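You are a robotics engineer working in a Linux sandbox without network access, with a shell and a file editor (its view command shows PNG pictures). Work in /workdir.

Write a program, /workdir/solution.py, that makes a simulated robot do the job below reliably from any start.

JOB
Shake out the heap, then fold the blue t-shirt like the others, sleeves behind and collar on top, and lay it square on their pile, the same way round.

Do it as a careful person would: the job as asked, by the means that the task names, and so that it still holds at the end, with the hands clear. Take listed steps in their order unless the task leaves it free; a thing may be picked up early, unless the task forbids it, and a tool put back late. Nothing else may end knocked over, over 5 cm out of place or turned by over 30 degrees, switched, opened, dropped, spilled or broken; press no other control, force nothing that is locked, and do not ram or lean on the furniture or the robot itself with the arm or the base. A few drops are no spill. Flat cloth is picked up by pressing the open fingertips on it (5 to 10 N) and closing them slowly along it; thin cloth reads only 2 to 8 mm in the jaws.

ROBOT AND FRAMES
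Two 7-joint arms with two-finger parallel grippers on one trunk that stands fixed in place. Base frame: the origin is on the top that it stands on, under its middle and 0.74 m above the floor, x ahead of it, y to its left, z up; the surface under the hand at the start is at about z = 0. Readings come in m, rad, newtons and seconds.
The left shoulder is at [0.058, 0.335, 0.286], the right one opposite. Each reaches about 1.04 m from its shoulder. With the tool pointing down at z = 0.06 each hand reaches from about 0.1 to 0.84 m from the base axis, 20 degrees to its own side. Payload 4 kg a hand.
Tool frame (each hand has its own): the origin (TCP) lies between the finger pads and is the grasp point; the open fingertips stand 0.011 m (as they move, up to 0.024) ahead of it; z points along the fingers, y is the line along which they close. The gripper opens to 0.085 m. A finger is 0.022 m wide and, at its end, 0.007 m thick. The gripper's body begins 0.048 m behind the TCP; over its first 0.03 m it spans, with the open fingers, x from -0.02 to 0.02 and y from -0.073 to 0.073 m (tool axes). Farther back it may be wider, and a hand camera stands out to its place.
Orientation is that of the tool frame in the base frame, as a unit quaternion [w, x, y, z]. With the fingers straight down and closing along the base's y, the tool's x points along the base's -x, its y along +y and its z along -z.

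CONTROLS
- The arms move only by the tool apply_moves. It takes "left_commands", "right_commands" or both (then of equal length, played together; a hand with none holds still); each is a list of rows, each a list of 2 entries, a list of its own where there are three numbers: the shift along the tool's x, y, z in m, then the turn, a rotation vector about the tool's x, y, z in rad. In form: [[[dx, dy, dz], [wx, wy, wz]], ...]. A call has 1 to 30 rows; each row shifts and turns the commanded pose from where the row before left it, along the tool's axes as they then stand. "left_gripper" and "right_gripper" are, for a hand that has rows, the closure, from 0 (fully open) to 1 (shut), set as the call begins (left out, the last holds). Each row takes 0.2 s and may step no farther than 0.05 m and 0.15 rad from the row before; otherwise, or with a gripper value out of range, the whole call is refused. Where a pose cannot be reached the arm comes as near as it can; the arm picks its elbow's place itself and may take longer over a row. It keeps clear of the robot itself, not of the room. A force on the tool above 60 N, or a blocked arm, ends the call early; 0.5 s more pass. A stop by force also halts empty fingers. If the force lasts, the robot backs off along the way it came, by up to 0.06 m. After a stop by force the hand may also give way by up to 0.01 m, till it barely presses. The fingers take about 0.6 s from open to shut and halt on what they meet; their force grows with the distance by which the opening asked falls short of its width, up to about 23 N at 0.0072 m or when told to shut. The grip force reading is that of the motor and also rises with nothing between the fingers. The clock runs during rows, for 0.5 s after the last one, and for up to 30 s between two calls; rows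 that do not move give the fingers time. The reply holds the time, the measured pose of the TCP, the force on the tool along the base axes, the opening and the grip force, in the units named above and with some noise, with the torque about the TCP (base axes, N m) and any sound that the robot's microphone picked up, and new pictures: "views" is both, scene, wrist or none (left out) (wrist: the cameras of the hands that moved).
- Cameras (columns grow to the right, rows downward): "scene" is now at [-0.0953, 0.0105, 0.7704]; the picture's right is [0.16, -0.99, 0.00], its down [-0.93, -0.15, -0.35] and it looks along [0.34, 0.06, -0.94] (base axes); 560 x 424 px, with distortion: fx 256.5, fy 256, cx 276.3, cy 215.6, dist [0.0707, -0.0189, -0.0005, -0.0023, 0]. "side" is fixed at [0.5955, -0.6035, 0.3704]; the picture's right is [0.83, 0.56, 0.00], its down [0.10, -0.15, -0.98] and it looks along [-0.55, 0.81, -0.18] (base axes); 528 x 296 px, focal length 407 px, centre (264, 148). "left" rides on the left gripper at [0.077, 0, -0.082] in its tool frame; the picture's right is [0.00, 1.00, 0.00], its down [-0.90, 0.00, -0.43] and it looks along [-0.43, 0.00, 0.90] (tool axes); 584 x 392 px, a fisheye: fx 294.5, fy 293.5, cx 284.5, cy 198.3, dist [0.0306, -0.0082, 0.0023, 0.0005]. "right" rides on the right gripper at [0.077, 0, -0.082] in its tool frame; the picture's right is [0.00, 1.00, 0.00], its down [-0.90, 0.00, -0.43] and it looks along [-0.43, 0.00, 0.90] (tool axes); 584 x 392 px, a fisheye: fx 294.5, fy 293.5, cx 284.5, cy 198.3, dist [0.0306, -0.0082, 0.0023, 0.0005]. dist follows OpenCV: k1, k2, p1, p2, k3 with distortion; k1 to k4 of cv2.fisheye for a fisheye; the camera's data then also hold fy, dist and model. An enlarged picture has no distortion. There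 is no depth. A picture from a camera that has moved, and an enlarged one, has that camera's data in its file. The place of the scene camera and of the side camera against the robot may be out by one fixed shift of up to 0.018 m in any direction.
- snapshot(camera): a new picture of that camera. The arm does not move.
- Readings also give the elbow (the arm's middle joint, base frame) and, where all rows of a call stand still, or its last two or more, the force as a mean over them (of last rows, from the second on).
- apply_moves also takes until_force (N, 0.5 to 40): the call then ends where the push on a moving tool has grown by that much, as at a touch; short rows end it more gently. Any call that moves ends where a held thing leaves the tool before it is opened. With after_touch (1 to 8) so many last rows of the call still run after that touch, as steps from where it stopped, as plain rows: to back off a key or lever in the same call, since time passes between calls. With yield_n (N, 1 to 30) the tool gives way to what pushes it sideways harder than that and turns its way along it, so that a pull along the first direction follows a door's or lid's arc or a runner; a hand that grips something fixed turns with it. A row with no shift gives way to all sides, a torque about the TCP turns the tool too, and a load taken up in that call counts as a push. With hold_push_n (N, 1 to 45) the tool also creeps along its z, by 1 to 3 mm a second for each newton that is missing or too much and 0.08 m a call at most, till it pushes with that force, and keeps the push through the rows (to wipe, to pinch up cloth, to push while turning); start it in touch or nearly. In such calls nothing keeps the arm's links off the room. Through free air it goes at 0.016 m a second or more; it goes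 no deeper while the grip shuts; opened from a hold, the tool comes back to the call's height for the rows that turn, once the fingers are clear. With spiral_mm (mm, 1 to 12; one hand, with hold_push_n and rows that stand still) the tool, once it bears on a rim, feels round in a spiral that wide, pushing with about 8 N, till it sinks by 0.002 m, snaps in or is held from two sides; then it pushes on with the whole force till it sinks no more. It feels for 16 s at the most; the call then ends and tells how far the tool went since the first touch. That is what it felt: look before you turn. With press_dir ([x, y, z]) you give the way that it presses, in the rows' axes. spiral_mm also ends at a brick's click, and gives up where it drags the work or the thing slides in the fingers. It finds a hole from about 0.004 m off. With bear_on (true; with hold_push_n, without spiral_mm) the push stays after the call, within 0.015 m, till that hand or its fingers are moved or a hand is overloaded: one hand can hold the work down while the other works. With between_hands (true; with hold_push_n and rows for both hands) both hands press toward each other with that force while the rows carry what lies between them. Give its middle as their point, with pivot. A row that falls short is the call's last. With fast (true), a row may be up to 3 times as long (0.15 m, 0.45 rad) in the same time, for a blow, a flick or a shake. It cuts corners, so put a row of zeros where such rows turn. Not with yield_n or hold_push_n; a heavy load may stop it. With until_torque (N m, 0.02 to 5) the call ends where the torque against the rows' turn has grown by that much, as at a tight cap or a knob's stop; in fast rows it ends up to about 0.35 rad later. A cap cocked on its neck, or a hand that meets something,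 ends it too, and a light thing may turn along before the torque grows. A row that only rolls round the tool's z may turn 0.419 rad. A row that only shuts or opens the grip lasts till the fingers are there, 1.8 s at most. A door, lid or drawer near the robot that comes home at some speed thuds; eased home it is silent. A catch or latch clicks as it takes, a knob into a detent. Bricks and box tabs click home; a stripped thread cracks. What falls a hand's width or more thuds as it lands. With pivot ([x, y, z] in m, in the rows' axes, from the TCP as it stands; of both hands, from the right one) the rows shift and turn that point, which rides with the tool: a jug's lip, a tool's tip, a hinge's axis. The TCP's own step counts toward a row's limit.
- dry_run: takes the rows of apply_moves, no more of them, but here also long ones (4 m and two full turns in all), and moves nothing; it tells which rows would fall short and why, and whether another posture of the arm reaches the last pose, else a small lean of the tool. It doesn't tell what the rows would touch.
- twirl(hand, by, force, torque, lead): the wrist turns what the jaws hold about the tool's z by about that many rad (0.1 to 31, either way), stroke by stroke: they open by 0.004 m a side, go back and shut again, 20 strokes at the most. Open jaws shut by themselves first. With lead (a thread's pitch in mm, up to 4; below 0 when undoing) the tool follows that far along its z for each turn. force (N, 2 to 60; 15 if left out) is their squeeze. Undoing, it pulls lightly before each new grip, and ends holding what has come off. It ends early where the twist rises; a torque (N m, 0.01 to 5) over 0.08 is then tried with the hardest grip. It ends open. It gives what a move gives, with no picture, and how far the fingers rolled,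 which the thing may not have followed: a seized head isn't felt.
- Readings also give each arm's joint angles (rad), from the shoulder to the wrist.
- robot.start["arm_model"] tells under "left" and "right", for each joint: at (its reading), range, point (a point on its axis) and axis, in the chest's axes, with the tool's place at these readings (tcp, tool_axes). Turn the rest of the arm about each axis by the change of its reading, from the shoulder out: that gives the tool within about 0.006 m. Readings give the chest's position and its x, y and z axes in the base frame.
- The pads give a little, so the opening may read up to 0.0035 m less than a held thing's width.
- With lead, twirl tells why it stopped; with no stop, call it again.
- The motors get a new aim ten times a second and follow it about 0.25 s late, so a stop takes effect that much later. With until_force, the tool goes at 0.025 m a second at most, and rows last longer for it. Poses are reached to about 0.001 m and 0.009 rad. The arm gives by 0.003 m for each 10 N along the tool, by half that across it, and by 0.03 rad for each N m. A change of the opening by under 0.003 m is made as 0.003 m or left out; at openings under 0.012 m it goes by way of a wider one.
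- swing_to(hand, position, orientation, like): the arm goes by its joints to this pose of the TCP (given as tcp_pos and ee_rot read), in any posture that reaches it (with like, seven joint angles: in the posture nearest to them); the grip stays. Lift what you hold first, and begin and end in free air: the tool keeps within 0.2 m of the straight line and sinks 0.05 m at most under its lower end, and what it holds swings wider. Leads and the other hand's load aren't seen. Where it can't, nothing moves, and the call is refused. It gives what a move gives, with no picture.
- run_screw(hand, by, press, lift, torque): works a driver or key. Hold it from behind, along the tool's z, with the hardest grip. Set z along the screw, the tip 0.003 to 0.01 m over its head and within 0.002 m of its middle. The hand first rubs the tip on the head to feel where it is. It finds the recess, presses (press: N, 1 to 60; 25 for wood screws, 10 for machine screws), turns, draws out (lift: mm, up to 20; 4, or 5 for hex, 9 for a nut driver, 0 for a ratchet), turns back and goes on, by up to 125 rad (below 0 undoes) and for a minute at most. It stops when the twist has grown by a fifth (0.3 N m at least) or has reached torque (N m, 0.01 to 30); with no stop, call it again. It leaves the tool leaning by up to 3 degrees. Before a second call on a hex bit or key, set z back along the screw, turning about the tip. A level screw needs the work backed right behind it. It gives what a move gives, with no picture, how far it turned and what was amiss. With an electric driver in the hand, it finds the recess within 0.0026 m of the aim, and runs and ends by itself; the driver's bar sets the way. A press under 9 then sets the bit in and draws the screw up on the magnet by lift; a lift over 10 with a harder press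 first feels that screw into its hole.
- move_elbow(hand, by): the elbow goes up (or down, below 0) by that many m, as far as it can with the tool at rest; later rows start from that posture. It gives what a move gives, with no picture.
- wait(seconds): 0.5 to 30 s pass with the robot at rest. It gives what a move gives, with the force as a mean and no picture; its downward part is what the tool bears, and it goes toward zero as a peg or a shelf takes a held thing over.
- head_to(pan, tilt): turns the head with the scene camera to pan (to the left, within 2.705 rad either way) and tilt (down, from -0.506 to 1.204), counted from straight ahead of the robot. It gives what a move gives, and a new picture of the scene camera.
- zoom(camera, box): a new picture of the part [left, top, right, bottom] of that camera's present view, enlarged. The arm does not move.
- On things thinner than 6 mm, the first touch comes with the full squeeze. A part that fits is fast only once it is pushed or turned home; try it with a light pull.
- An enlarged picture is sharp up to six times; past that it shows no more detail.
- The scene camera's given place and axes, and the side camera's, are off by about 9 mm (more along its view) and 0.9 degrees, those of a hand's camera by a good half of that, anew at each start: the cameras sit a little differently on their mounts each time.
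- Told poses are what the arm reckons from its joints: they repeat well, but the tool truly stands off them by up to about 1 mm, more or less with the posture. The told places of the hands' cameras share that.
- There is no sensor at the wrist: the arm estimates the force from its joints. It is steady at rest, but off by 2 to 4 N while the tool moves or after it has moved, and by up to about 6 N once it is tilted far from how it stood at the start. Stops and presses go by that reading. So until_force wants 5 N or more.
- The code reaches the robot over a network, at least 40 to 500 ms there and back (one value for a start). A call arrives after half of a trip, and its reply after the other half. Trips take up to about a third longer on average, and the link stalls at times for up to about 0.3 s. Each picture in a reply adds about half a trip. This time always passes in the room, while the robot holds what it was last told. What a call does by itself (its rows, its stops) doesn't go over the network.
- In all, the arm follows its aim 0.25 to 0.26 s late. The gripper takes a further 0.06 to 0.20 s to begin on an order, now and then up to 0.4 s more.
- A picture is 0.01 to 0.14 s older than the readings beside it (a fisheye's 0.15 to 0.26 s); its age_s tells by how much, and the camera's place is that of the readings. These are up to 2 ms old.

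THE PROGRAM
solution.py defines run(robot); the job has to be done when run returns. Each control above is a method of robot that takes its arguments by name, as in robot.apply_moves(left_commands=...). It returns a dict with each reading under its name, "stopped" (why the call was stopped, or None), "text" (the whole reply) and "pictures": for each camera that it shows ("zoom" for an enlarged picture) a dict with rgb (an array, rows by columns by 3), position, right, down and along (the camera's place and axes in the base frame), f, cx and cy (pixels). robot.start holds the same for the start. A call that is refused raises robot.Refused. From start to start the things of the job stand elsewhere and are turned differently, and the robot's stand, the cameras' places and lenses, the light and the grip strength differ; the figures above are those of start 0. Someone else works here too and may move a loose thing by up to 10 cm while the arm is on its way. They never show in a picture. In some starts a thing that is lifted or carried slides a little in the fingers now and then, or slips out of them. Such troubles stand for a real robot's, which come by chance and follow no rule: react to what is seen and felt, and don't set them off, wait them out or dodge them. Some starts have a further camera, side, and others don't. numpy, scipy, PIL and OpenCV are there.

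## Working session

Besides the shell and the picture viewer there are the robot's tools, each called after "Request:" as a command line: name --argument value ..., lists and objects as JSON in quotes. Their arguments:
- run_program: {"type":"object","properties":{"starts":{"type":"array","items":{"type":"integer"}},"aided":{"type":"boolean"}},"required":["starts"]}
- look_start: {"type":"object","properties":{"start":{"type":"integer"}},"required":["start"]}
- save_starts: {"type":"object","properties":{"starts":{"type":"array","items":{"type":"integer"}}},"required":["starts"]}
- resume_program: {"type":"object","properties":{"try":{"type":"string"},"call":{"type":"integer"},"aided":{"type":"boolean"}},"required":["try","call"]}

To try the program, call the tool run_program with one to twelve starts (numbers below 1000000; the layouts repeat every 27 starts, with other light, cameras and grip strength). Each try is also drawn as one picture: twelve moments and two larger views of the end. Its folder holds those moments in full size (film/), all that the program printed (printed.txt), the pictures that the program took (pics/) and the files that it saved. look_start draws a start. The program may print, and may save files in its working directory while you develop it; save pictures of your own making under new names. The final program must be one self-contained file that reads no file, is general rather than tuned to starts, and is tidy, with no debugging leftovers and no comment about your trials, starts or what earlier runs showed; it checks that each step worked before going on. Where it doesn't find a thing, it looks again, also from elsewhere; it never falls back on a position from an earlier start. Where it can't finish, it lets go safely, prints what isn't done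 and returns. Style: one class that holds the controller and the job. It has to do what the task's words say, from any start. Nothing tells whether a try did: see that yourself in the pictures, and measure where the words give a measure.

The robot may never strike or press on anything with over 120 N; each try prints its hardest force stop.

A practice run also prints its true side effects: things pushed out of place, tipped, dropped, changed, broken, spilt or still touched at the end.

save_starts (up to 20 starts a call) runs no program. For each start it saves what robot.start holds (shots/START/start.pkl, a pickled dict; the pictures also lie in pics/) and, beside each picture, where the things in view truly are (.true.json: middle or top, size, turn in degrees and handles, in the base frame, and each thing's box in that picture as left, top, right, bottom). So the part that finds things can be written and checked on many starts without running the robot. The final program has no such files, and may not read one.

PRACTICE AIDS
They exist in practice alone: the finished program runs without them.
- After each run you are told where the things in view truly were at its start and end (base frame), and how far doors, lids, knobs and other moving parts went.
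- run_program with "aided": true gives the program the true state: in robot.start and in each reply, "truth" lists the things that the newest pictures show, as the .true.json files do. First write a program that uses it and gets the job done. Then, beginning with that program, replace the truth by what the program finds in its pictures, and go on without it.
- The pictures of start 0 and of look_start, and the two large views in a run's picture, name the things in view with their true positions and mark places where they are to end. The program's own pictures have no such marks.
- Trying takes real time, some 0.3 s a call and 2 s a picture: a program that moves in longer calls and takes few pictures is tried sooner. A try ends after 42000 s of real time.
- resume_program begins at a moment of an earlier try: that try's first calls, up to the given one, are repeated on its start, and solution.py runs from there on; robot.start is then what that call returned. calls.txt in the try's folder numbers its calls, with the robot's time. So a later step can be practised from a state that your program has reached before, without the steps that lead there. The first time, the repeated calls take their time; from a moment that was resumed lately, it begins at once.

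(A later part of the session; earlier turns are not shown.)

```bash
cd /workdir/dev; cat src/a_head* src/b_motion*
```

```text
"""Shakes out a heaped blue t-shirt, folds it like those on the pile and lays it on top of them."""
import itertools
from types import SimpleNamespace

import cv2
import numpy as np
from scipy.ndimage import map_coordinates
from scipy.optimize import least_squares, minimize
from scipy.spatial.transform import Rotation

HANDS = ("left", "right")
SIDE = {"left": 1, "right": -1}

# The robot: link lengths, and balls (x, y, z, radius) that stand for its shape.
UPPER_ARM, FOREARM, WRIST_TO_TCP, TCP_TO_TIP, FULL_GAP = 0.4208, 0.3143, 0.3095, 0.024, 0.085
HAND_BALLS = np.array([
    [0, 0.015, 0.008, 0.014], [0, -0.015, 0.008, 0.014], [0, 0.024, -0.03, 0.018], [0, -0.024, -0.03, 0.018],
    [0, 0.036, -0.068, 0.026], [0, -0.036, -0.068, 0.026], [0, 0, -0.115, 0.042], [0.077, 0, -0.092, 0.038],
    [0.055, 0, -0.16, 0.04], [0, 0, -0.18, 0.046], [0, 0, -0.245, 0.046], [0, 0, -0.31, 0.052]])
UPPER_ARM_BALLS = np.array([[0.32, 0, 0, 0.06], [0.24, 0, 0, 0.06], [0.16, 0.015, 0, 0.062], [0.08, 0.01, 0, 0.058],
                            [0, 0.03, 0, 0.06], [0, -0.015, 0, 0.06]])
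ARM_RADII = np.r_[HAND_BALLS[:, 3], 0.045, 0.045, 0.05, 0.055, UPPER_ARM_BALLS[:, 3]]
JOINT_MARGINS = np.array([[0.12, 0.1, 0.12, 0.35, 0.15, 0.12, 0.15], [-0.12, -0.1, -0.12, -0.08, -0.15, -0.12, -0.15]]).T
STEEPEST_LEAN = 0.95
MAST_BALLS = np.array(
    [[0, 0, 0.02, 0.05], [0, 0, 0.07, 0.045], [0.055, 0, 0.095, 0.035], [-0.055, 0, 0.095, 0.035], [-0.09, 0, 0.8, 0.09]]
    + [[-0.17 * (z - 0.1), 0, z, 0.034 - 0.033 * z] for z in np.arange(0.15, 0.73, 0.05)])
PARK = {hand: np.array([0.33, 0.54 * SIDE[hand]]) for hand in HANDS}
PARK_HEIGHT, HANG_HEIGHT, FETCH_HEIGHT = 0.23, 0.47, 0.38
PASSAGE = ((0.17, 0.14), (0, 0.165))
FRONT_VIEW = dict(pan=0.0, tilt=1.05)

# How far a waypoint lets the tool stray: in yaw, in lean and from level fingertips (rad), and from its place (m).
FREE, LOOSE, HANG, CARRY = (1.0, 0.6, 9, 0), (0.7, 0.45, 9, 0), (0.45, 0.6, 9, 0.012), (0.3, 0.45, 9, 0)
PLACE, PINCH, FIXED, ROAM = (0.12, 0.25, 9, 0), (0.12, 0.35, 0.01, 0), (0.004, 0.004, 9, 0), (1.5, 0.6, 9, 0.025)

# The things. A t-shirt's outline is given as (along, across), from the middle of its hem.
BASIN_HALF, BASIN_HEIGHT = np.array([0.1475, 0.1125]), 0.085
PILE_HEIGHT, COLLAR_RISE = 0.04, 0.012
HALF_OUTLINE = np.array([[0, 0.154], [0.24, 0.158], [0.25, 0.195], [0.305, 0.215], [0.38, 0.165], [0.415, 0.068], [0.43, 0.05], [0.416, 0.02]])
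OUTLINE = np.vstack([HALF_OUTLINE, HALF_OUTLINE[::-1] * [1, -1]])
SHIRT_LENGTH, HEM_WIDTH = OUTLINE[:, 0].max(), 2 * OUTLINE[0, 1]
SHIRT_AREA = cv2.contourArea(OUTLINE.astype(np.float32))
STATIONS = np.arange(0.05, 0.38, 0.02)
CELL = 0.003


class Unfinished(Exception):
    """The job cannot be carried on."""


class Setback(Exception):
    """A step went wrong, so the shirt has to be looked at afresh."""


class Blocked(Setback):
    """A step cannot be done with the shirt where it lies."""


def unit(angle):
    return np.stack([np.cos(angle), np.sin(angle)], -1)


def bearing(vector):
    return np.arctan2(vector[..., 1], vector[..., 0])


def length(vector):
    return np.linalg.norm(vector, axis=-1)


def wrap(angle):
    return (angle + np.pi) % (2 * np.pi) - np.pi


def turned(points, angle):
    """Plane points turned about the origin."""
    x, y = np.moveaxis(np.asarray(points, float), -1, 0)
    return np.stack([x * np.cos(angle) - y * np.sin(angle), x * np.sin(angle) + y * np.cos(angle)], -1)


def lifted(places, height):
    return np.concatenate([places, np.full_like(places[..., :1], height)], -1)


def box(centre, angle, half, height=0.0):
    return SimpleNamespace(centre=np.array(centre, float), angle=angle, half=np.array(half, float), height=height)


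def local(frame, points):
    return turned(points - frame.centre, -frame.angle)


def placed(frame, points):
    return frame.centre + turned(points, frame.angle)


def box_distance(shape, points):
    """Distance of plane points from a rectangle, negative inside it."""
    over = np.abs(local(shape, points)) - shape.half
    return length(np.maximum(over, 0)) + np.minimum(over.max(-1), 0)


def box_corners(shape):
    return placed(shape, shape.half * [[1, 1], [-1, 1], [-1, -1], [1, -1]])


def along_edges(polygon, count):
    """So many evenly spaced points round a polygon."""
    ring = np.vstack([polygon, polygon[:1]])
    run = np.r_[0, np.cumsum(length(np.diff(ring, axis=0)))]
    at = np.linspace(0, run[-1], count, endpoint=False)
    return np.stack([np.interp(at, run, ring[:, 0]), np.interp(at, run, ring[:, 1])], -1)


def waypoint(place, height, yaw, freedom, lean=(0, 0)):
    """A place for the fingertips. The jaws close across the yaw; the wrist would like to lean that way."""
    return np.r_[place, height, yaw, lean, freedom]


class ShirtFolder:
    def __init__(self, robot):
        self.robot, self.state = robot, robot.start
        self.model = {hand: SimpleNamespace(**{key: np.array(value) for key, value in model.items()})
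                      for hand, model in robot.start["arm_model"].items() if hand in HANDS}
        self.chest = np.array(robot.start["chest position"])
        self.shoulder = {hand: self.chest + np.r_[model.point[0, :2], model.point[1, 2]] for hand, model in self.model.items()}
        columns = [[*self.shoulder[hand][:2], z, 0.05 + 0.04 * z] for hand in HANDS for z in np.linspace(0.04, 0.29, 5)]
        self.body = np.vstack([MAST_BALLS, columns])
        self.mount = {camera: np.zeros(9) for camera in ("scene",) + HANDS}
        self.view = self.table = self.basin = self.basin_way = self.pile = None
        self.tucked = None

    # ---- Planning: the fingertips' way is given, the arms' postures along it are chosen ----

    def azimuth(self, hand, place):
        return bearing(np.asarray(place)[..., :2] - self.shoulder[hand][:2])

    def posture(self, hand, joints):
        """The tool's pose at these joint angles, the joints' axes, and balls that stand for the arm."""
        model = self.model[hand]
        turns = Rotation.from_rotvec(((joints - model.at)[..., None] * model.axis).reshape(-1, 3)).as_matrix()
        frame, place = np.broadcast_to(np.eye(3), (*joints.shape[:-1], 3, 3)), self.chest
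        points, hinges = [], []
        for turn, link, axis in zip(np.moveaxis(turns.reshape(*joints.shape, 3, 3), -3, 0),
                                    np.diff(model.point, axis=0, prepend=0), model.axis):
            place = place + frame @ link
            points.append(place), hinges.append(frame @ axis)
            frame = frame @ turn
        tcp, axes = place + frame @ (model.tcp - model.point[6]), frame @ model.tool_axes.T
        balls = [tcp[..., None, :] + HAND_BALLS[:, :3] @ np.swapaxes(axes, -1, -2),
                 points[5][..., None, :] + np.linspace(0.25, 1, 4)[:, None] * (points[3] - points[5])[..., None, :],
                 points[1][..., None, :] + UPPER_ARM_BALLS[:, :2] @ np.stack([(points[3] - points[1]) / UPPER_ARM, hinges[1]], -2)]
        return SimpleNamespace(joints=joints, tcp=tcp, axes=axes, points=np.stack(points, -2), hinges=np.stack(hinges, -2),
                               balls=np.concatenate(balls, -2))

    def elbow_up(self, hand, route):
        """Rough joint angles along a route, with the tool upright and the arm in front of the mast."""
        arm = route[:, :3] + (0, 0, WRIST_TO_TCP + TCP_TO_TIP) - self.shoulder[hand]
        azimuth, radius = np.unwrap(bearing(arm)), np.maximum(length(arm[:, :2]), 0.26)
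        behind = (SIDE[hand] * route[:, 1] < 0) & (SIDE[hand] * azimuth < -1.5)
        azimuth[behind], radius[behind] = np.maximum(SIDE[hand] * azimuth[behind], -1.75) * SIDE[hand], 0.53
        chord = np.minimum(np.hypot(radius, arm[:, 2]), 0.68)
        pitch = np.arctan2(radius, arm[:, 2]) - np.arccos((UPPER_ARM ** 2 + chord ** 2 - FOREARM ** 2) / (2 * UPPER_ARM * chord))
        bend = np.arccos((chord ** 2 - UPPER_ARM ** 2 - FOREARM ** 2) / (2 * UPPER_ARM * FOREARM))
        spin, zero = np.sign(self.model[hand].axis[0, 2]), 0 * pitch
        return np.stack([spin * azimuth, pitch, zero, bend, zero, np.pi - pitch - bend, spin * (route[:, 3] - azimuth - np.pi)], -1)

    @staticmethod
    def overlap(balls, radii, others, other_radii):
        """How far each ball comes too near to the nearest of the others."""
        squares = (balls ** 2).sum(-1)[..., None] + (others ** 2).sum(-1)[..., None, :] - 2 * balls @ np.swapaxes(others, -1, -2)
        return np.maximum(0.012 + radii - (np.sqrt(np.abs(squares)) - other_radii).min(-1), 0) / 0.004

    @staticmethod
    def headroom(balls, things):
        """How far each ball of an arm is from the things and, unless it stands for a finger, from the table."""
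        gaps = [np.maximum(box_distance(thing, balls[..., :2]), balls[..., 2] - thing.height) for thing in things]
        return np.min(gaps + [balls[..., 2] + np.where(np.arange(len(ARM_RADII)) < 4, 1, 0.008)], 0) - ARM_RADII

    def strain(self, hand, arm, route, things):
        """What speaks against an arm's postures along a route, as residuals for each waypoint."""
        _, jaws, down = np.moveaxis(arm.axes, -1, 0)
        limits = self.model[hand].range + JOINT_MARGINS
        excess = np.concatenate([
            (np.abs(arm.joints - limits.mean(1)) - np.ptp(limits, axis=1) / 2) / 0.04,
            (0.6 - np.hypot(arm.joints[..., [1, 5]], np.cos(arm.joints[..., [2, 4]]))) / 0.08,
            (0.016 - self.headroom(arm.balls, things)) / 0.004, (down[..., 2:] + np.cos(STEEPEST_LEAN)) / 0.04], -1)
        return np.concatenate([
            (arm.tcp + TCP_TO_TIP * down - route[:, :3]) / (0.003 + route[:, 9:]),
            (down + np.c_[np.sin(route[:, 4:6]), np.cos(length(route[:, 4:6]))]) / route[:, 7:8],
            wrap(bearing(jaws) - np.pi / 2 - route[:, 3])[..., None] / route[:, 6:7], jaws[..., 2:] / route[:, 8:9],
            arm.joints[..., [4, 6]] / 6, np.maximum(excess, 0),
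            self.overlap(arm.balls[..., :18, :], ARM_RADII[:18], self.body[:, :3], self.body[:, 3]),
            self.overlap(arm.balls[..., :10, :], ARM_RADII[:10], arm.balls[..., 16:, :], ARM_RADII[16:])], -1)

    def draft(self, routes, onward=False, handicap=0):
        """A rough plan, with more waypoints between the given ones. Onward ones start from the arms' present postures."""
        keys = [0]
        for step in np.abs(np.diff(np.array(list(routes.values())), axis=1)).max(0):
            keys.append(keys[-1] + int(max(length(step[:3]) / 0.11, step[3] / 0.7)) + 1)
        plan = SimpleNamespace(hands=tuple(routes), keys=keys, onward=onward, handicap=handicap, routes={}, arms={})
        for hand, route in routes.items():
            route, column = np.array(route), self.shoulder[hand][:2]
            table = np.c_[route, np.unwrap(self.azimuth(hand, route)), length(route[:, :2] - column), route[:, 6] == FREE[0]]
            *dense, azimuth, radius, free = (np.interp(np.arange(keys[-1] + 1), keys, entry) for entry in table.T)
            plan.routes[hand] = dense = np.transpose(dense)
            dense[free > 0, :2] = (column + radius[:, None] * unit(azimuth))[free > 0]
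            joints = self.elbow_up(hand, dense)
            if onward:
                joints[:, 1] *= np.sign(np.cos(self.joints(hand)[2]))
                joints += self.joints(hand) - joints[0]
            plan.arms[hand] = self.posture(hand, joints)
        return plan

    def refine(self, plan, things, rounds):
        """Fits a plan's joint angles to its routes by damped Gauss-Newton steps.

        The arms follow rows with the least joint motion, so swinging an elbow round under a still tool is costly here."""
        joints = np.hstack([plan.arms[hand].joints for hand in plan.hands])
        count, width = joints.shape
        parts = {hand: slice(7 * index, 7 * index + 7) for index, hand in enumerate(plan.hands)}
        idle = [self.posture(hand, self.joints(hand)).balls for hand in HANDS if hand not in parts]
        nudges, index = np.vstack([np.zeros(width), 1e-4 * np.eye(width)])[:, None], np.arange(count)

        def judge(candidate):
            arms = {hand: self.posture(hand, (candidate + nudges)[..., part]) for hand, part in parts.items()}
            one, other = [arm.balls for arm in arms.values()] + idle
            terms = np.concatenate([self.strain(hand, arm, plan.routes[hand], things) for hand, arm in arms.items()]
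                                   + [self.overlap(one, ARM_RADII, other, ARM_RADII)], -1)
            stiffness = np.tile(np.eye(width) / 0.5 ** 2, (count - 1, 1, 1))
            for hand, arm in arms.items():
                points, hinges = ((entry[0, 1:] + entry[0, :-1]) / 2 for entry in (arm.points, arm.hinges))
                swing = np.linalg.svd(np.concatenate([np.cross(hinges, points), hinges], -1))[0][..., -1] / 0.04
                stiffness[:, parts[hand], parts[hand]] += swing[:, None] * swing[..., None]
            steps = np.diff(candidate, axis=0)
            pulls = np.einsum("nij,nj->ni", stiffness, steps)
            return (terms[0] ** 2).sum() + (pulls * steps).sum(), terms, stiffness, pulls

        best, damping = judge(joints), 100.0
        for _ in range(rounds):
            cost, terms, stiffness, pulls = best
            slopes = (terms[1:] - terms[0]) / 1e-4
            normal = np.zeros((count, width, count, width))
            normal[index, :, index] = np.einsum("inm,jnm->nij", slopes, slopes) + damping * np.eye(width)
            normal[0, :, 0] += 1e9 * plan.onward * np.eye(width)
            for first, second in itertools.product((0, 1), repeat=2):
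                normal[index[:-1] + first, :, index[:-1] + second] += stiffness * (-1) ** (first + second)
            gradient = np.einsum("inm,nm->ni", slopes, terms[0]) - np.diff(pulls, axis=0, prepend=0, append=0)
            step = np.linalg.solve(normal.reshape(joints.size, -1), -gradient.ravel()).reshape(joints.shape)
            step /= np.maximum(np.abs(step).max(1, keepdims=True) / 0.4, 1)
            trial = judge(joints + step)
            if trial[0] >= cost:
                damping *= 5
                continue
            joints, best, damping = joints + step, trial, damping / 3
            if trial[0] > 0.995 * cost and damping < 10:
                break
        plan.cost, plan.strain, plan.terms, plan.clear = best[0], (best[1][0] ** 2).sum(-1).max(), best[1][0], True
        for hand, part in parts.items():
            plan.arms[hand] = arm = self.posture(hand, joints[:, part])
            miss = (plan.routes[hand][:, :3] - TCP_TO_TIP * arm.axes[..., 2] - arm.tcp) * (plan.routes[hand][:, 9:] == 0)
            arm.tcp = arm.tcp + miss
            plan.clear &= length(miss).max() < 0.02 and self.headroom(arm.balls + miss[:, None], things).min() > 0.004
        return plan

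    def easiest(self, drafts, things):
        """The best of some drafts, refined."""
        for rounds, kept in ((8, 3), (40, 1)):
            drafts = sorted((self.refine(plan, things, rounds) for plan in drafts), key=lambda plan: plan.cost + plan.handicap)[:kept]
        return drafts[0]

    def parked(self, hand, near=None):
        """The waypoint off to the side, with the wrist rolled as it is at the waypoint near."""
        roll = 0 if near is None else np.clip(near[3] - self.azimuth(hand, near) - np.pi, -2.6, 2.6)
        return waypoint(PARK[hand], PARK_HEIGHT, self.azimuth(hand, PARK[hand]) + np.pi + roll, FREE)

    def drafts(self, choices, back=True, flip=np.pi):
        """Drafts from the parking places along each choice of routes, for all flips of the yaws that the wrists allow."""
        found = []
        for routes in choices:
            variants = []
            for hand, route in routes.items():
                route = np.array(route)
                roll = self.elbow_up(hand, route)[route[:, 6] < LOOSE[0], 6] * np.sign(self.model[hand].axis[0, 2])
                turns = [turn for turn in flip * np.arange(-6, 7) if np.abs(roll + turn).max() < 3.6]
                flipped = [route + turn * np.eye(10)[3] for turn in turns or [-flip * np.round(roll.mean() / flip)]]
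                variants.append([[self.parked(hand, r[0]), *r] + [self.parked(hand, r[-1])] * back for r in flipped])
            found += [self.draft(dict(zip(routes, variant))) for variant in itertools.product(*variants)]
        return found

    # ---- Moving ----

    def call(self, control, **arguments):
        try:
            reply = getattr(self.robot, control)(**arguments)
        except self.robot.Refused as refusal:
            self.state = self.robot.wait(seconds=0.5)
            raise Blocked(f"{control} was refused: {refusal}") from refusal
        if "left_tcp_pos" in reply:
            self.state = reply
        return reply

    def joints(self, hand):
        return np.array(self.state[hand + "_joint angles"])

    def pose(self, hand):
        return np.array(self.state[hand + "_tcp_pos"]), Rotation.from_quat(np.roll(self.state[hand + "_ee_rot"], -1))

    def here(self, hand):
        """The hand's present pose as a waypoint."""
        tcp, rotation = self.pose(hand)
        _, jaws, down = rotation.as_matrix().T
        usual = self.azimuth(hand, tcp) + np.pi + np.sign(self.model[hand].axis[0, 2]) * self.joints(hand)[4::2].sum()
        tip = tcp + TCP_TO_TIP * down
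        return waypoint(tip[:2], tip[2], usual + wrap(bearing(jaws) - np.pi / 2 - usual), CARRY, np.arcsin(-down[:2]))

    def rows(self, poses, step):
        """Rows from where the hands stand through poses, a list of (TCP, rotation) for each hand."""
        rows = {hand: [] for hand in poses}
        last = {hand: self.pose(hand) for hand in poses}
        for goals in zip(*poses.values()):
            moves = {hand: (goal[0] - last[hand][0], (last[hand][1].inv() * goal[1]).as_rotvec())
                     for hand, goal in zip(poses, goals)}
            count = int(max(max(length(shift) / step, length(turn) / max(3 * step, 0.1)) for shift, turn in moves.values())) + 1
            for hand, goal in zip(poses, goals):
                shift, turn = moves[hand]
                frames = last[hand][1] * Rotation.from_rotvec(np.arange(count)[:, None] / count * turn)
                rows[hand] += [[row.tolist(), (turn / count).tolist()] for row in frames.inv().apply(shift / count)]
                last[hand] = goal
        return rows

    def move(self, poses, step=0.049, gap=None, rest=0, **options):
        """Moves through poses after some rows of rest; gap sets the jaws as the move begins. A load goes in short stages."""
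        rows = self.rows(poses, step)
        rows = {hand: [[[0, 0, 0], [0, 0, 0]]] * rest + rows[hand] for hand in rows}
        if gap is not None:
            options.update({hand + "_gripper": max(1 - gap / FULL_GAP, 0) for hand in rows})
        count, loaded = len(next(iter(rows.values()))), min(self.state[hand + "_finger_gap"] for hand in rows) < 0.012
        stage = 8 if "until_force" in options else 10 if loaded else 30
        for part in np.array_split(np.arange(count), -(-count // stage)):
            reply = self.call("apply_moves", **{hand + "_commands": [rows[hand][i] for i in part] for hand in rows}, **options)
            if reply["stopped"] or "out of reach" in reply["text"]:
                break
        return reply

    def shifted(self, shifts):
        """Poses for moves of the hands, by lists of shifts from where they stand."""
        return {hand: [(self.pose(hand)[0] + shift, self.pose(hand)[1]) for shift in shifts[hand]] for hand in shifts}

    @staticmethod
    def stretch_of(plan, first, last):
        """A plan's poses from its waypoint first to its waypoint last, forward or backward, without the first."""
        sense = 1 if last > first else -1
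        span = range(plan.keys[first] + sense, plan.keys[last] + sense, sense)
        return {hand: [(arm.tcp[i], Rotation.from_matrix(arm.axes[i])) for i in span] for hand, arm in plan.arms.items()}

    def travel(self, poses, **options):
        """Moves through poses to the last one, even if something slips from the jaws or an arm lags on the way."""
        for _ in range(3):
            reply = self.move(poses, **options)
            gaps = np.max([length([tcp for tcp, _ in poses[hand]] - self.pose(hand)[0]) for hand in poses], 0)
            if gaps[-1] < 0.015 and not reply["stopped"]:
                return reply
            if reply["stopped"] and "left the tool" not in reply["stopped"]:
                break
            poses = {hand: poses[hand][min(gaps.argmin() + 1, len(gaps) - 1):] for hand in poses}
        raise Blocked(reply["stopped"] or "an arm fell short")

    def follow(self, plan, first, last, **options):
        return self.travel(self.stretch_of(plan, first, last), **options)

    def retrace(self, plan, first, last):
        """Goes back to a plan's waypoint first, from wherever the hands stand on the way to its waypoint last."""
        poses = self.stretch_of(plan, last, first)
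        nearest = np.max([length([tcp for tcp, _ in poses[hand]] - self.pose(hand)[0]) for hand in poses], 0).argmin()
        self.travel({hand: poses[hand][nearest:] for hand in poses}, step=0.035)

    def swing(self, hand, arm, index=0):
        """Takes an arm by its joints to one of its planned postures."""
        orientation = np.roll(Rotation.from_matrix(arm.axes[index]).as_quat(), 1)
        return self.call("swing_to", hand=hand, position=arm.tcp[index].tolist(), orientation=orientation.tolist(),
                         like=arm.joints[index].tolist())

    def set_out(self, plan, **options):
        """Takes the parked hands to a plan's first waypoint."""
        if not plan.clear:
            raise Blocked("there is no room for the hands")
        for hand, arm in plan.arms.items():
            self.swing(hand, arm)
        return self.follow(plan, 0, 1, **options)

    def park(self):
        """Lets go, lifts the hands clear and takes them aside."""
        away = [hand for hand in HANDS if length(self.pose(hand)[0][:2] - PARK[hand]) > 0.03]
        for hand in away:
            rise = max(0.2 - self.pose(hand)[0][2], 0)
            self.move(self.shifted({hand: [(0, 0, rise)]}), gap=max(self.state[hand + "_finger_gap"], 0.03), rest=1)
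        for hand in sorted(away, key=lambda hand: -SIDE[hand] * self.pose(hand)[0][1]):
            self.swing(hand, self.posture(hand, self.elbow_up(hand, np.array([self.parked(hand, self.here(hand))]))))
```

```bash
cd /workdir/dev; cat src/c_see* src/d_room*
```

```text
    # ---- Pictures ----

    def picture(self, camera, around=None):
        """A new picture, enlarged to what shows the points around, if any are given."""
        picture = dict(self.call("snapshot", camera=camera)["pictures"][camera], camera=camera)
        return picture if around is None else self.enlarged(picture, around)

    def enlarged(self, picture, around):
        pixels = self.project(picture, np.asarray(around, float))
        size = np.array(picture["rgb"].shape[1::-1])
        half = np.minimum((np.ptp(pixels, axis=0) / size).max(), 1) * size / 2
        middle = np.clip((pixels.min(0) + pixels.max(0)) / 2, half, size - half)
        reply = self.call("zoom", camera=picture["camera"], box=np.r_[middle - half, middle + half].astype(int).tolist())
        return dict(reply["pictures"]["zoom"], camera=picture["camera"])

    def in_camera(self, picture, points, mount):
        """Points in a camera's true axes. Its mount's error is a turn, an offset, and a shift against the robot."""
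        turn, offset, shift = mount[picture["camera"]].reshape(3, 3)
        axes = np.array([picture["right"], picture["down"], picture["along"]])
        return ((points - picture["position"] - shift) @ axes.T - offset) @ Rotation.from_rotvec(turn).as_matrix()

    def project(self, picture, points):
        x, y, z = np.moveaxis(self.in_camera(picture, points, self.mount), -1, 0)
        k = picture.get("dist", np.zeros(5))
        if picture.get("model") == "fisheye":
            angle = np.arctan2(np.hypot(x, y), z)
            scale = angle * np.polyval([*k[3::-1], 1], angle ** 2) / np.maximum(np.hypot(x, y), 1e-9)
            x, y, seen = x * scale, y * scale, angle < 1.2
        else:
            x, y = x / np.maximum(z, 1e-3), y / np.maximum(z, 1e-3)
            r2 = x * x + y * y
            scale, seen = np.polyval([k[4], k[1], k[0], 1], r2), r2 < 2.5
            x, y = (x * scale + 2 * k[2] * x * y + k[3] * (r2 + 2 * x * x),
                    y * scale + 2 * k[3] * x * y + k[2] * (r2 + 2 * y * y))
        pixels = np.stack([picture["f"] * x + picture["cx"], picture.get("fy", picture["f"]) * y + picture["cy"]], -1)
        return np.where(seen[..., None], pixels, -1e3)

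    def sample(self, picture, points):
        """The colours that a picture shows at a grid of points, and where it shows them at all."""
        pixels = self.project(picture, points).astype(np.float32)
        colours = cv2.remap(picture["rgb"].astype(np.float32), pixels, None, cv2.INTER_LINEAR, borderMode=cv2.BORDER_REPLICATE)
        return colours, np.all((pixels >= 0) & (pixels <= np.array(picture["rgb"].shape[1::-1]) - 1), -1)

    def top_view(self, picture, area, cell, height=0.0):
        """A picture laid on a level rectangle: its colours, where they are valid, and each cell's place."""
        steps = [np.arange(-half, half + cell / 2, cell) for half in area.half]
        places = area.centre + turned(np.stack(np.meshgrid(*steps), -1), area.angle)
        return *self.sample(picture, lifted(places, height)), places

    @staticmethod
    def blue(colours):
        red, green, blue = np.moveaxis(colours, -1, 0)
        return (blue > 1.35 * red + 8) & (green > 1.25 * red + 4)

    @staticmethod
    def yellow(colours):
        red, green, blue = np.moveaxis(colours, -1, 0)
        return (green > 1.55 * blue + 8) & (green > 0.72 * red) & (red > 60)

    @staticmethod
    def blob(mask):
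        """The largest patch of a mask with its holes filled."""
        mask = cv2.morphologyEx(mask.astype(np.uint8), cv2.MORPH_OPEN, np.ones((3, 3), np.uint8))
        contours = cv2.findContours(mask, cv2.RETR_EXTERNAL, cv2.CHAIN_APPROX_NONE)[0]
        largest = sorted(contours, key=cv2.contourArea)[-1:]
        return cv2.drawContours(np.zeros_like(mask), largest, -1, 1, cv2.FILLED) > 0

    # ---- Calibration: the table's grain must fall on the same places in all pictures ----

    def grain(self, picture, area, cell):
        colours, seen, places = self.top_view(picture, area, cell)
        light = np.log(colours.mean(-1) + 5)
        plain = seen & ~self.blue(colours) & ~self.yellow(colours) & (box_distance(self.table, places) < -0.01)
        plain &= np.abs(light - np.median(light[plain])) < 0.4
        plain &= (self.clearance(places, []) > 0.01) & (box_distance(self.basin, places) > 0.04)
        detail = cv2.GaussianBlur(light, (0, 0), 1.0) - cv2.GaussianBlur(light, (0, 0), 4.0)
        return np.clip(detail, -0.03, 0.03), cv2.erode(plain.astype(np.uint8), np.ones((11, 11), np.uint8)) > 0, places

    @staticmethod
    def matches(first, second, search, size=40):
        """Patches of one grain map found again in another: both places, and how sharply each way is told."""
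        (detail, plain, places), (other, other_plain, _) = first, second
        cell, found, sums = length(places[0, 1] - places[0, 0]), [], []
        for row, column in itertools.product(*(range(search, n - size - search, size // 2) for n in detail.shape)):
            patch = np.s_[row:row + size, column:column + size]
            if plain[patch].all() and other_plain[patch].all():
                window = other[row - search:row + size + search, column - search:column + size + search]
                sums.append(cv2.matchTemplate(window, detail[patch], cv2.TM_CCOEFF_NORMED))
                _, peak, _, (x, y) = cv2.minMaxLoc(sums[-1])
                if peak < 0.5 or not (0 < x < 2 * search and 0 < y < 2 * search):
                    continue
                slope = np.array(np.gradient(sums[-1][y - 1:y + 2, x - 1:x + 2]))[::-1, 1, 1]
                near = sums[-1][y - 1:y + 2, x - 1:x + 2]
                mixed = (near[0, 2] + near[2, 0] - near[0, 0] - near[2, 2]) / 4
                curve = np.array([[2 * peak - near[1, 0] - near[1, 2], mixed], [mixed, 2 * peak - near[0, 1] - near[2, 1]]])
                if np.linalg.eigvalsh(curve)[0] > 0.003:
                    shift = np.array([x, y]) - search + np.clip(np.linalg.solve(curve, slope), -1, 1)
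                    place = places[patch].mean((0, 1))
                    found.append((place, place + shift * cell, np.linalg.cholesky(curve).T))
        return found

    def on_table(self, picture, places, mount):
        """Where what was put at these places comes to lie under other mounts."""
        rays = self.in_camera(picture, lifted(places, 0), self.mount)
        frame = self.in_camera(picture, np.vstack([np.zeros(3), np.eye(3)]), mount)
        back = np.linalg.inv(frame[1:] - frame[0])
        eye, rays = -frame[0] @ back, rays @ back
        return eye[:2] - rays[:, :2] * eye[2] / rays[:, 2:]

    def calibrate(self, overviews, close_ups):
        """Fits the cameras' mounts; returns how many patches of grain agree with the fit."""
        area, cell = box((0.15, 0), 0, (0.6, 0.6)), 0.002
        spread = {camera: np.repeat([0.009, 0.006, 0.008] if camera == "scene" else [0.005, 0.003, 1e-5], 3)
                  for camera in self.mount}
        pictures = overviews + close_ups

        def mounts(values):
            return {camera: part * spread[camera] for camera, part in zip(spread, values.reshape(-1, 9))}

        def misfits(values):
            return np.concatenate([np.zeros((0, 2))] + [np.einsum("nij,nj->ni", sharpness, self.on_table(
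                one, here, mounts(values)) - self.on_table(other, there, mounts(values))) / (0.2 * cell)
                for one, other, here, there, sharpness in pairs])

        def residuals(values, tolerance):
            misfit = misfits(values)
            size = length(misfit)[:, None] / tolerance + 1e-9
            return np.r_[values, (misfit * np.sqrt(np.log1p(size ** 2)) / size).ravel()]

        values = np.zeros(9 * len(spread))
        for search, tolerances in ((24, (8, 3, 1.5)), (8, (2, 1))):
            maps, pairs = [self.grain(picture, area, cell) for picture in pictures], []
            for i, j in itertools.combinations(range(len(pictures)), 2):
                found = self.matches(maps[i], maps[j], search)
                if found:
                    pairs.append((pictures[i], pictures[j], *map(np.array, zip(*found))))
            for tolerance in tolerances:
                values = least_squares(residuals, values, args=(tolerance,), max_nfev=12).x
            agreeing = int((length(misfits(values)) < 1.5).sum())
            self.mount = mounts(values)
        return agreeing

    # ---- Finding the table, the basin and the pile ----

    @staticmethod
    def best_rectangle(score, places, seed, angles):
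        """The rectangle round the seed that holds the greatest sum of a score map."""
        cell, side = length(places[0, 1] - places[0, 0]), max(score.shape)
        centre = (seed - places[0, 0]) / cell
        best = (-np.inf,)
        for angle in angles:
            basis = turned(np.eye(2), angle).T
            upright = cv2.warpAffine(score.astype(np.float32), np.c_[basis, centre - basis.sum(1) * (side - 0.5)],
                                     (2 * side, 2 * side), flags=cv2.INTER_LINEAR | cv2.WARP_INVERSE_MAP)
            sums = cv2.integral(upright - 1e-3)
            low, high = np.full(2, side - 12), np.full(2, side + 12)
            for axis in (0, 1) * 3:
                table = sums if axis == 0 else sums.T
                run = table[high[1 - axis]] - table[low[1 - axis]]
                low[axis], high[axis] = run[:side].argmin(), side + run[side:].argmax()
                total = run[high[axis]] - run[low[axis]]
            if total > best[0]:
                best = (total, box(seed + turned((low + high) / 2 - side, angle) * cell, angle, (high - low) / 2 * cell))
        return best[1]

    def fit_rectangle(self, score, places, seed):
        rough = self.best_rectangle(score, places, seed, np.radians(np.arange(0, 90, 5)))
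        return self.best_rectangle(score, places, seed, rough.angle + np.radians(np.arange(-4, 4.1, 0.5)))

    def find_table(self, pictures):
        """The table top is the rectangle that is coloured like the ground round the robot's middle."""
        total = count = 0
        for picture in pictures:
            colours, seen, places = self.top_view(picture, box((0.1, 0), 0, (0.9, 0.9)), 0.006)
            shade = np.log(cv2.GaussianBlur(colours, (0, 0), 1.0) + 5)
            shade -= np.median(shade[seen & (length(places - (0.08, 0.03)) < 0.25)], 0)
            light = shade.mean(-1)
            unlike = np.hypot(np.minimum(light, 0) / 0.33, length(shade - light[..., None]) / 0.14)
            cloth = self.blue(colours) | self.yellow(colours)
            total, count = total + np.clip(2 - 2 * unlike, -1, 0.7) * (seen & ~cloth), count + seen
        return self.fit_rectangle(total / np.maximum(count, 1), places, np.array([0.15, 0.0]))

    def find_basin(self, picture, near, radius):
        """The basin's rim is four straight edges at its height. Returns how clear they are, and the basin."""
        def search(centre, reach, cell, angles):
            best, (long, short) = (-np.inf,), np.round((BASIN_HALF - 0.002) / cell).astype(int)
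            colours, seen, places = self.top_view(picture, box(centre, 0, (reach + 0.2,) * 2), cell, BASIN_HEIGHT)
            light, middle = np.log(colours.mean(-1) + 20), (len(seen) - 1) / 2
            free = seen & (box_distance(self.table, places) < 0.12) & ~self.blue(colours) & ~self.yellow(colours)
            layers = np.dstack([cv2.GaussianBlur(light, (0, 0), 0.8), free, light - np.median(light[free])])
            for angle in angles:
                warp = cv2.getRotationMatrix2D((middle, middle), np.degrees(angle), 1)
                light, free, pale = np.moveaxis(cv2.warpAffine(layers.astype(np.float32), warp, seen.shape), -1, 0)
                score = 0
                for axis, offset, run in ((1, long, short), (0, short, long)):
                    edge = np.abs(np.gradient(light, axis=axis)) - np.abs(np.gradient(light, axis=1 - axis))
                    edge = np.clip(edge, 0, 0.05) * free * (pale > -0.5)
                    edge = cv2.blur(edge, (int(1.7 * run) | 1, 3) if axis == 0 else (3, int(1.7 * run) | 1))
                    score = score + sum(np.log(np.roll(edge, sense * offset, axis) + 1e-3) for sense in (-1, 1))
                inside = np.abs(np.arange(len(seen)) - middle) * cell <= reach
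                row, column = np.unravel_index(np.where(np.outer(inside, inside), score, -np.inf).argmax(), seen.shape)
                if score[row, column] > best[0]:
                    best = (score[row, column], places.mean((0, 1)) + turned([column - middle, row - middle], angle) * cell, angle)
            return best

        _, centre, angle = search(near, radius, 0.004, np.radians(np.arange(0, 180, 3)))
        score, centre, angle = search(centre, 0.015, 0.002, angle + np.radians(np.arange(-3, 3.1, 0.5)))
        return np.exp(score / 4), box(centre, angle, BASIN_HALF, BASIN_HEIGHT)

    def find_pile(self, picture):
        """The pile's top as a rectangle whose angle points to its collar, or None."""
        colours, seen, places = self.top_view(picture, box((0, 0.1), 0, (0.7, 0.7)), 0.005, PILE_HEIGHT)
        top = self.blob(self.yellow(colours) & seen & (box_distance(self.table, places) < 0.01))
        if not 0.02 < top.sum() * 0.005 ** 2 < 0.07:
            return None
        seed = places[top].mean(0)
        colours, seen, places = self.top_view(picture, box(seed, 0, (0.18, 0.18)), 0.0015, PILE_HEIGHT)
        pile = self.fit_rectangle(2.0 * self.blob(self.yellow(colours) & seen) - 1, places, seed)
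        if pile.half[1] > pile.half[0]:
            pile = box(pile.centre, pile.angle + np.pi / 2, pile.half[::-1])
        light = np.log(self.top_view(picture, box(pile.centre, pile.angle, pile.half - (0.01, 0.03)), 0.001, PILE_HEIGHT)[0].mean(-1) + 5)
        seams = np.abs(cv2.GaussianBlur(light, (0, 0), 2) - cv2.GaussianBlur(light, (0, 0), 6)).mean(0)
        collar = pile.angle + np.pi * (seams[:32].mean() > seams[-32:].mean())
        return box(pile.centre + COLLAR_RISE / 2 * unit(collar), wrap(collar), pile.half + (COLLAR_RISE / 2, 0), PILE_HEIGHT)

    # ---- Finding the shirt ----

    def find_shirt(self, pictures, height=0.006):
        """The ground that the shirt covers in all of the pictures at once, or None."""
        covered, found = True, False
        for picture in pictures:
            colours, seen, places = self.top_view(picture, box(self.table.centre, 0, (0.78, 0.78)), CELL, height)
            yellow = self.yellow(colours) & (box_distance(self.pile, places) > 0.05) & (box_distance(self.table, places) < 0)
            cloth = (self.blue(colours) | yellow) & seen & (box_distance(self.table, places) < 0.05)
            cloth = self.blob(cv2.morphologyEx(cloth.astype(np.uint8), cv2.MORPH_CLOSE, np.ones((3, 3) if len(pictures) == 1 else (5, 5), np.uint8)))
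            covered, found = covered & (cloth | ~seen | (colours.mean(-1) < 45)), found | cloth
            printed = self.yellow(colours) & cloth
        mask = self.blob(covered & found).astype(np.uint8)
        if mask.sum() * CELL ** 2 < 0.04 * SHIRT_AREA:
            return None
        columns, rows = cv2.findContours(mask, cv2.RETR_EXTERNAL, cv2.CHAIN_APPROX_NONE)[0][0][:, 0].T
        outside, inside = (cv2.distanceTransform(part, cv2.DIST_L2, cv2.DIST_MASK_PRECISE) for part in (1 - mask, mask))
        return SimpleNamespace(
            mask=mask, places=places, points=places[mask > 0], rim=places[rows, columns],
            emblem=places[printed].mean(0) if printed.sum() * CELL ** 2 > 4e-4 else None,
            share=mask.sum() * CELL ** 2 / SHIRT_AREA, distance=(outside - inside + mask - 0.5) * CELL)

    @staticmethod
    def outside(shirt, points):
        """How far plane points lie outside the shirt, negative on it."""
        return map_coordinates(shirt.distance, np.moveaxis(points - shirt.places[0, 0], -1, 0)[::-1] / CELL, order=1, mode="nearest")

    def fit_shape(self, shirt, edge, guesses, tries=1):
        """Fits points of an outline to the shirt's. Returns the misfit, and the frame at the hem's middle facing the collar."""
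        inner = edge * 0.8 + (0.03, 0)

        def misfit(pose):
            on_edge, within = (self.outside(shirt, pose[..., None, :2] + turned(part, pose[..., 2:])) for part in (edge, inner))
            return np.minimum(np.abs(on_edge), 0.02).mean(-1) + np.clip(within, 0, 0.02).mean(-1)

        misfits, fits = misfit(guesses), []
        while np.isfinite(misfits).any() and len(fits) < tries:
            best = guesses[misfits.argmin()]
            misfits[np.abs(wrap(guesses[:, 2] - best[2])) < 0.4] = np.inf
            fit = minimize(misfit, best, method="Nelder-Mead", options=dict(
                initial_simplex=best + np.vstack([np.zeros(3), np.diag([0.01, 0.01, 0.05])]), xatol=3e-4, fatol=1e-5))
            fits.append((fit.fun, box(fit.x[:2], wrap(fit.x[2]), (0, 0))))
        return min(fits, key=lambda fit: fit[0], default=(np.inf, None))

    def fit_hem(self, shirt):
        """Fits the shirt's lower part, however the rest lies. An edge that the print comes near to is a fold, not the hem."""
        edge, rim = along_edges(OUTLINE, 90), shirt.rim[::3]
        one, other = (rim[i] for i in np.nonzero(np.abs(length(rim[:, None] - rim) - HEM_WIDTH + 0.01) < 0.025))
        guesses = np.c_[(one + other) / 2, bearing(other - one) + np.pi / 2]
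        if shirt.emblem is not None:
            guesses = guesses[((shirt.emblem - guesses[:, :2]) * unit(guesses[:, 2])).sum(1) > 0.1]
        return self.fit_shape(shirt, edge[edge[:, 0] < 0.16], guesses, 4)

    def fit_front(self, shirt):
        """Fits the shirt as lying face up, with each side spread or tucked under. Its frame tells which sides are spread."""
        middle, fits = shirt.points.mean(0), []
        angles = bearing(shirt.emblem - middle) + np.arange(-0.8, 0.81, 0.08)
        for spread in ((), (1,), (-1,), (1, -1)):
            left, right = (1 if side in spread else self.WIDTH / 2 for side in (1, -1))
            edge = along_edges(np.clip(OUTLINE, (0.012, -right), (1, left)), 120)
            guesses = np.c_[middle - turned(edge.mean(0), angles), angles]
            misfit, frame = self.fit_shape(shirt, edge[(np.abs(edge[:, 0] - 0.31) > 0.085) | (np.abs(edge[:, 1]) < 0.105)], guesses)
            frame.spread, frame.filled = spread, shirt.share * SHIRT_AREA / cv2.contourArea(edge.astype(np.float32))
            fits.append((misfit, frame))
        return min(fits, key=lambda fit: fit[0])

    def flank(self, shirt, frame, side):
        """How far out a side of the shirt lies at the stations along it."""
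        along, across = local(frame, shirt.points).T
        return np.array([(side * across[np.abs(along - station) < 0.01]).max(initial=0) for station in STATIONS])

    def has_moved(self, colour, before, after):
        """Whether a colour shows in new places; an arm can only hide it."""
        old, new = (colour(picture["rgb"].astype(np.float32)) for picture in (before, after))
        thing = self.blob(old)
        new &= after["rgb"].max(-1) > 0.6 * np.median(before["rgb"][thing].max(-1))
        new &= cv2.dilate(thing.astype(np.uint8), np.ones((41, 41), np.uint8)) > 0
        new &= cv2.dilate((old | thing).astype(np.uint8), np.ones((5, 5), np.uint8)) == 0
        return self.blob(new).sum() > 25

    # ---- Room on the table ----

    def clearance(self, points, things):
        """How far plane points lie from the robot's feet and from the things."""
        gaps = [length(points - self.shoulder[hand][:2]) - 0.05 for hand in HANDS]
        gaps += [box_distance(thing, points) for thing in (box((0, 0), 0, (0.09, 0.05)), self.pile, *things)]
        return np.min(gaps, 0)

    def spots(self, outline, angles, basin):
        """For each angle the best place for a garment of this outline, as (room round it, place, angle), best first."""
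        rim = along_edges(outline, 36)
        grid = np.mgrid[0.1:0.7:0.02, -0.4:0.4:0.02].reshape(2, -1).T
        grid = grid[box_distance(self.table, grid) < -0.12]
        found = []
        for angle in angles:
            offset = turned(rim.mean(0), angle)
            points = grid[:, None] + turned(rim, angle) - offset
            reach = np.array([length(points - self.shoulder[hand][:2]) for hand in HANDS])
            room = np.minimum(self.clearance(points, [basin]), -box_distance(self.table, points)).min(1)
            ease = np.minimum(reach.min((0, 2)) - 0.13, 0.5 * (0.85 - reach.max((0, 2))))
            merit = np.minimum(room, ease) + 0.1 * (room + ease)
            merit[np.minimum(self.clearance(grid, []), box_distance(basin, grid)) < 0.1] = -1
            best = merit.argmax()
            found.append((min(room[best], ease[best]), grid[best] - offset, angle))
        return sorted(found, key=lambda spot: -spot[0])

    def room_with(self, basin):
        return np.mean([spot[0] for spot in self.spots(OUTLINE, np.radians(np.arange(0, 360, 30)), basin)[:6]])

    def basin_ways(self, heap):
        """Ways to slide the basin along an edge of the table, those that leave most room for the shirt first."""
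        def free(basin):
            rim = along_edges(box_corners(basin), 60)
            return self.clearance(rim, []).min() > 0.025 and box_distance(basin, heap).min() > 0.01

        ways = []
        start = turned(self.basin.centre - self.table.centre, -self.table.angle)
        limit = self.table.half - 0.075
        square = self.basin.angle + wrap(4 * (self.table.angle - self.basin.angle)) / 4
        for axis, sense, turn in itertools.product((0, 1), (-1, 1), (0, -np.pi / 2, np.pi / 2)):
            if limit[axis] - sense * start[axis] > 0.2:
                continue
            lane, forward = start.copy(), -np.sign(start[1 - axis]) * np.eye(2)[1 - axis]
            lane[axis] = sense * limit[axis]
            way, best = [self.basin], None
            for run in np.arange(0.03, 0.62, 0.03):
                place = lane + run * forward
                basin = box(self.table.centre + turned(place, self.table.angle), square + turn, BASIN_HALF, BASIN_HEIGHT)
                if np.any(np.abs(place) > limit + 1e-6) or not free(basin):
                    break
                way = way[:2] + [basin]
                best = way if run > 0.1 else None
            if best:
                ways.append((self.room_with(best[-1]) - 0.005 * abs(turn), best))
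        return [way for _, way in sorted(ways, key=lambda entry: -entry[0])]

    def basin_plan(self, way, things):
        """The easiest plan for sliding the basin through these poses by the middle of one of its walls."""
        choices = []
        for hand, wall in itertools.product(HANDS, range(4)):
            outward = [basin.angle + wall * np.pi / 2 for basin in way]
            grips = [(basin.centre + (BASIN_HALF[wall % 2] - 0.005) * unit(angle), angle + np.pi / 2)
                     for basin, angle in zip(way, outward)]
            if all(0.2 < length(place - self.shoulder[hand][:2]) < 0.75 for place, _ in grips):
                above = [waypoint(place, BASIN_HEIGHT + 0.05, yaw, FIXED) for place, yaw in (grips[0], grips[-1])]
                held = [waypoint(place, BASIN_HEIGHT - 0.024, yaw, FIXED) for place, yaw in grips]
                choices.append({hand: [above[0], *held, above[1]]})
        return self.easiest(self.drafts(choices), things) if choices else None
```

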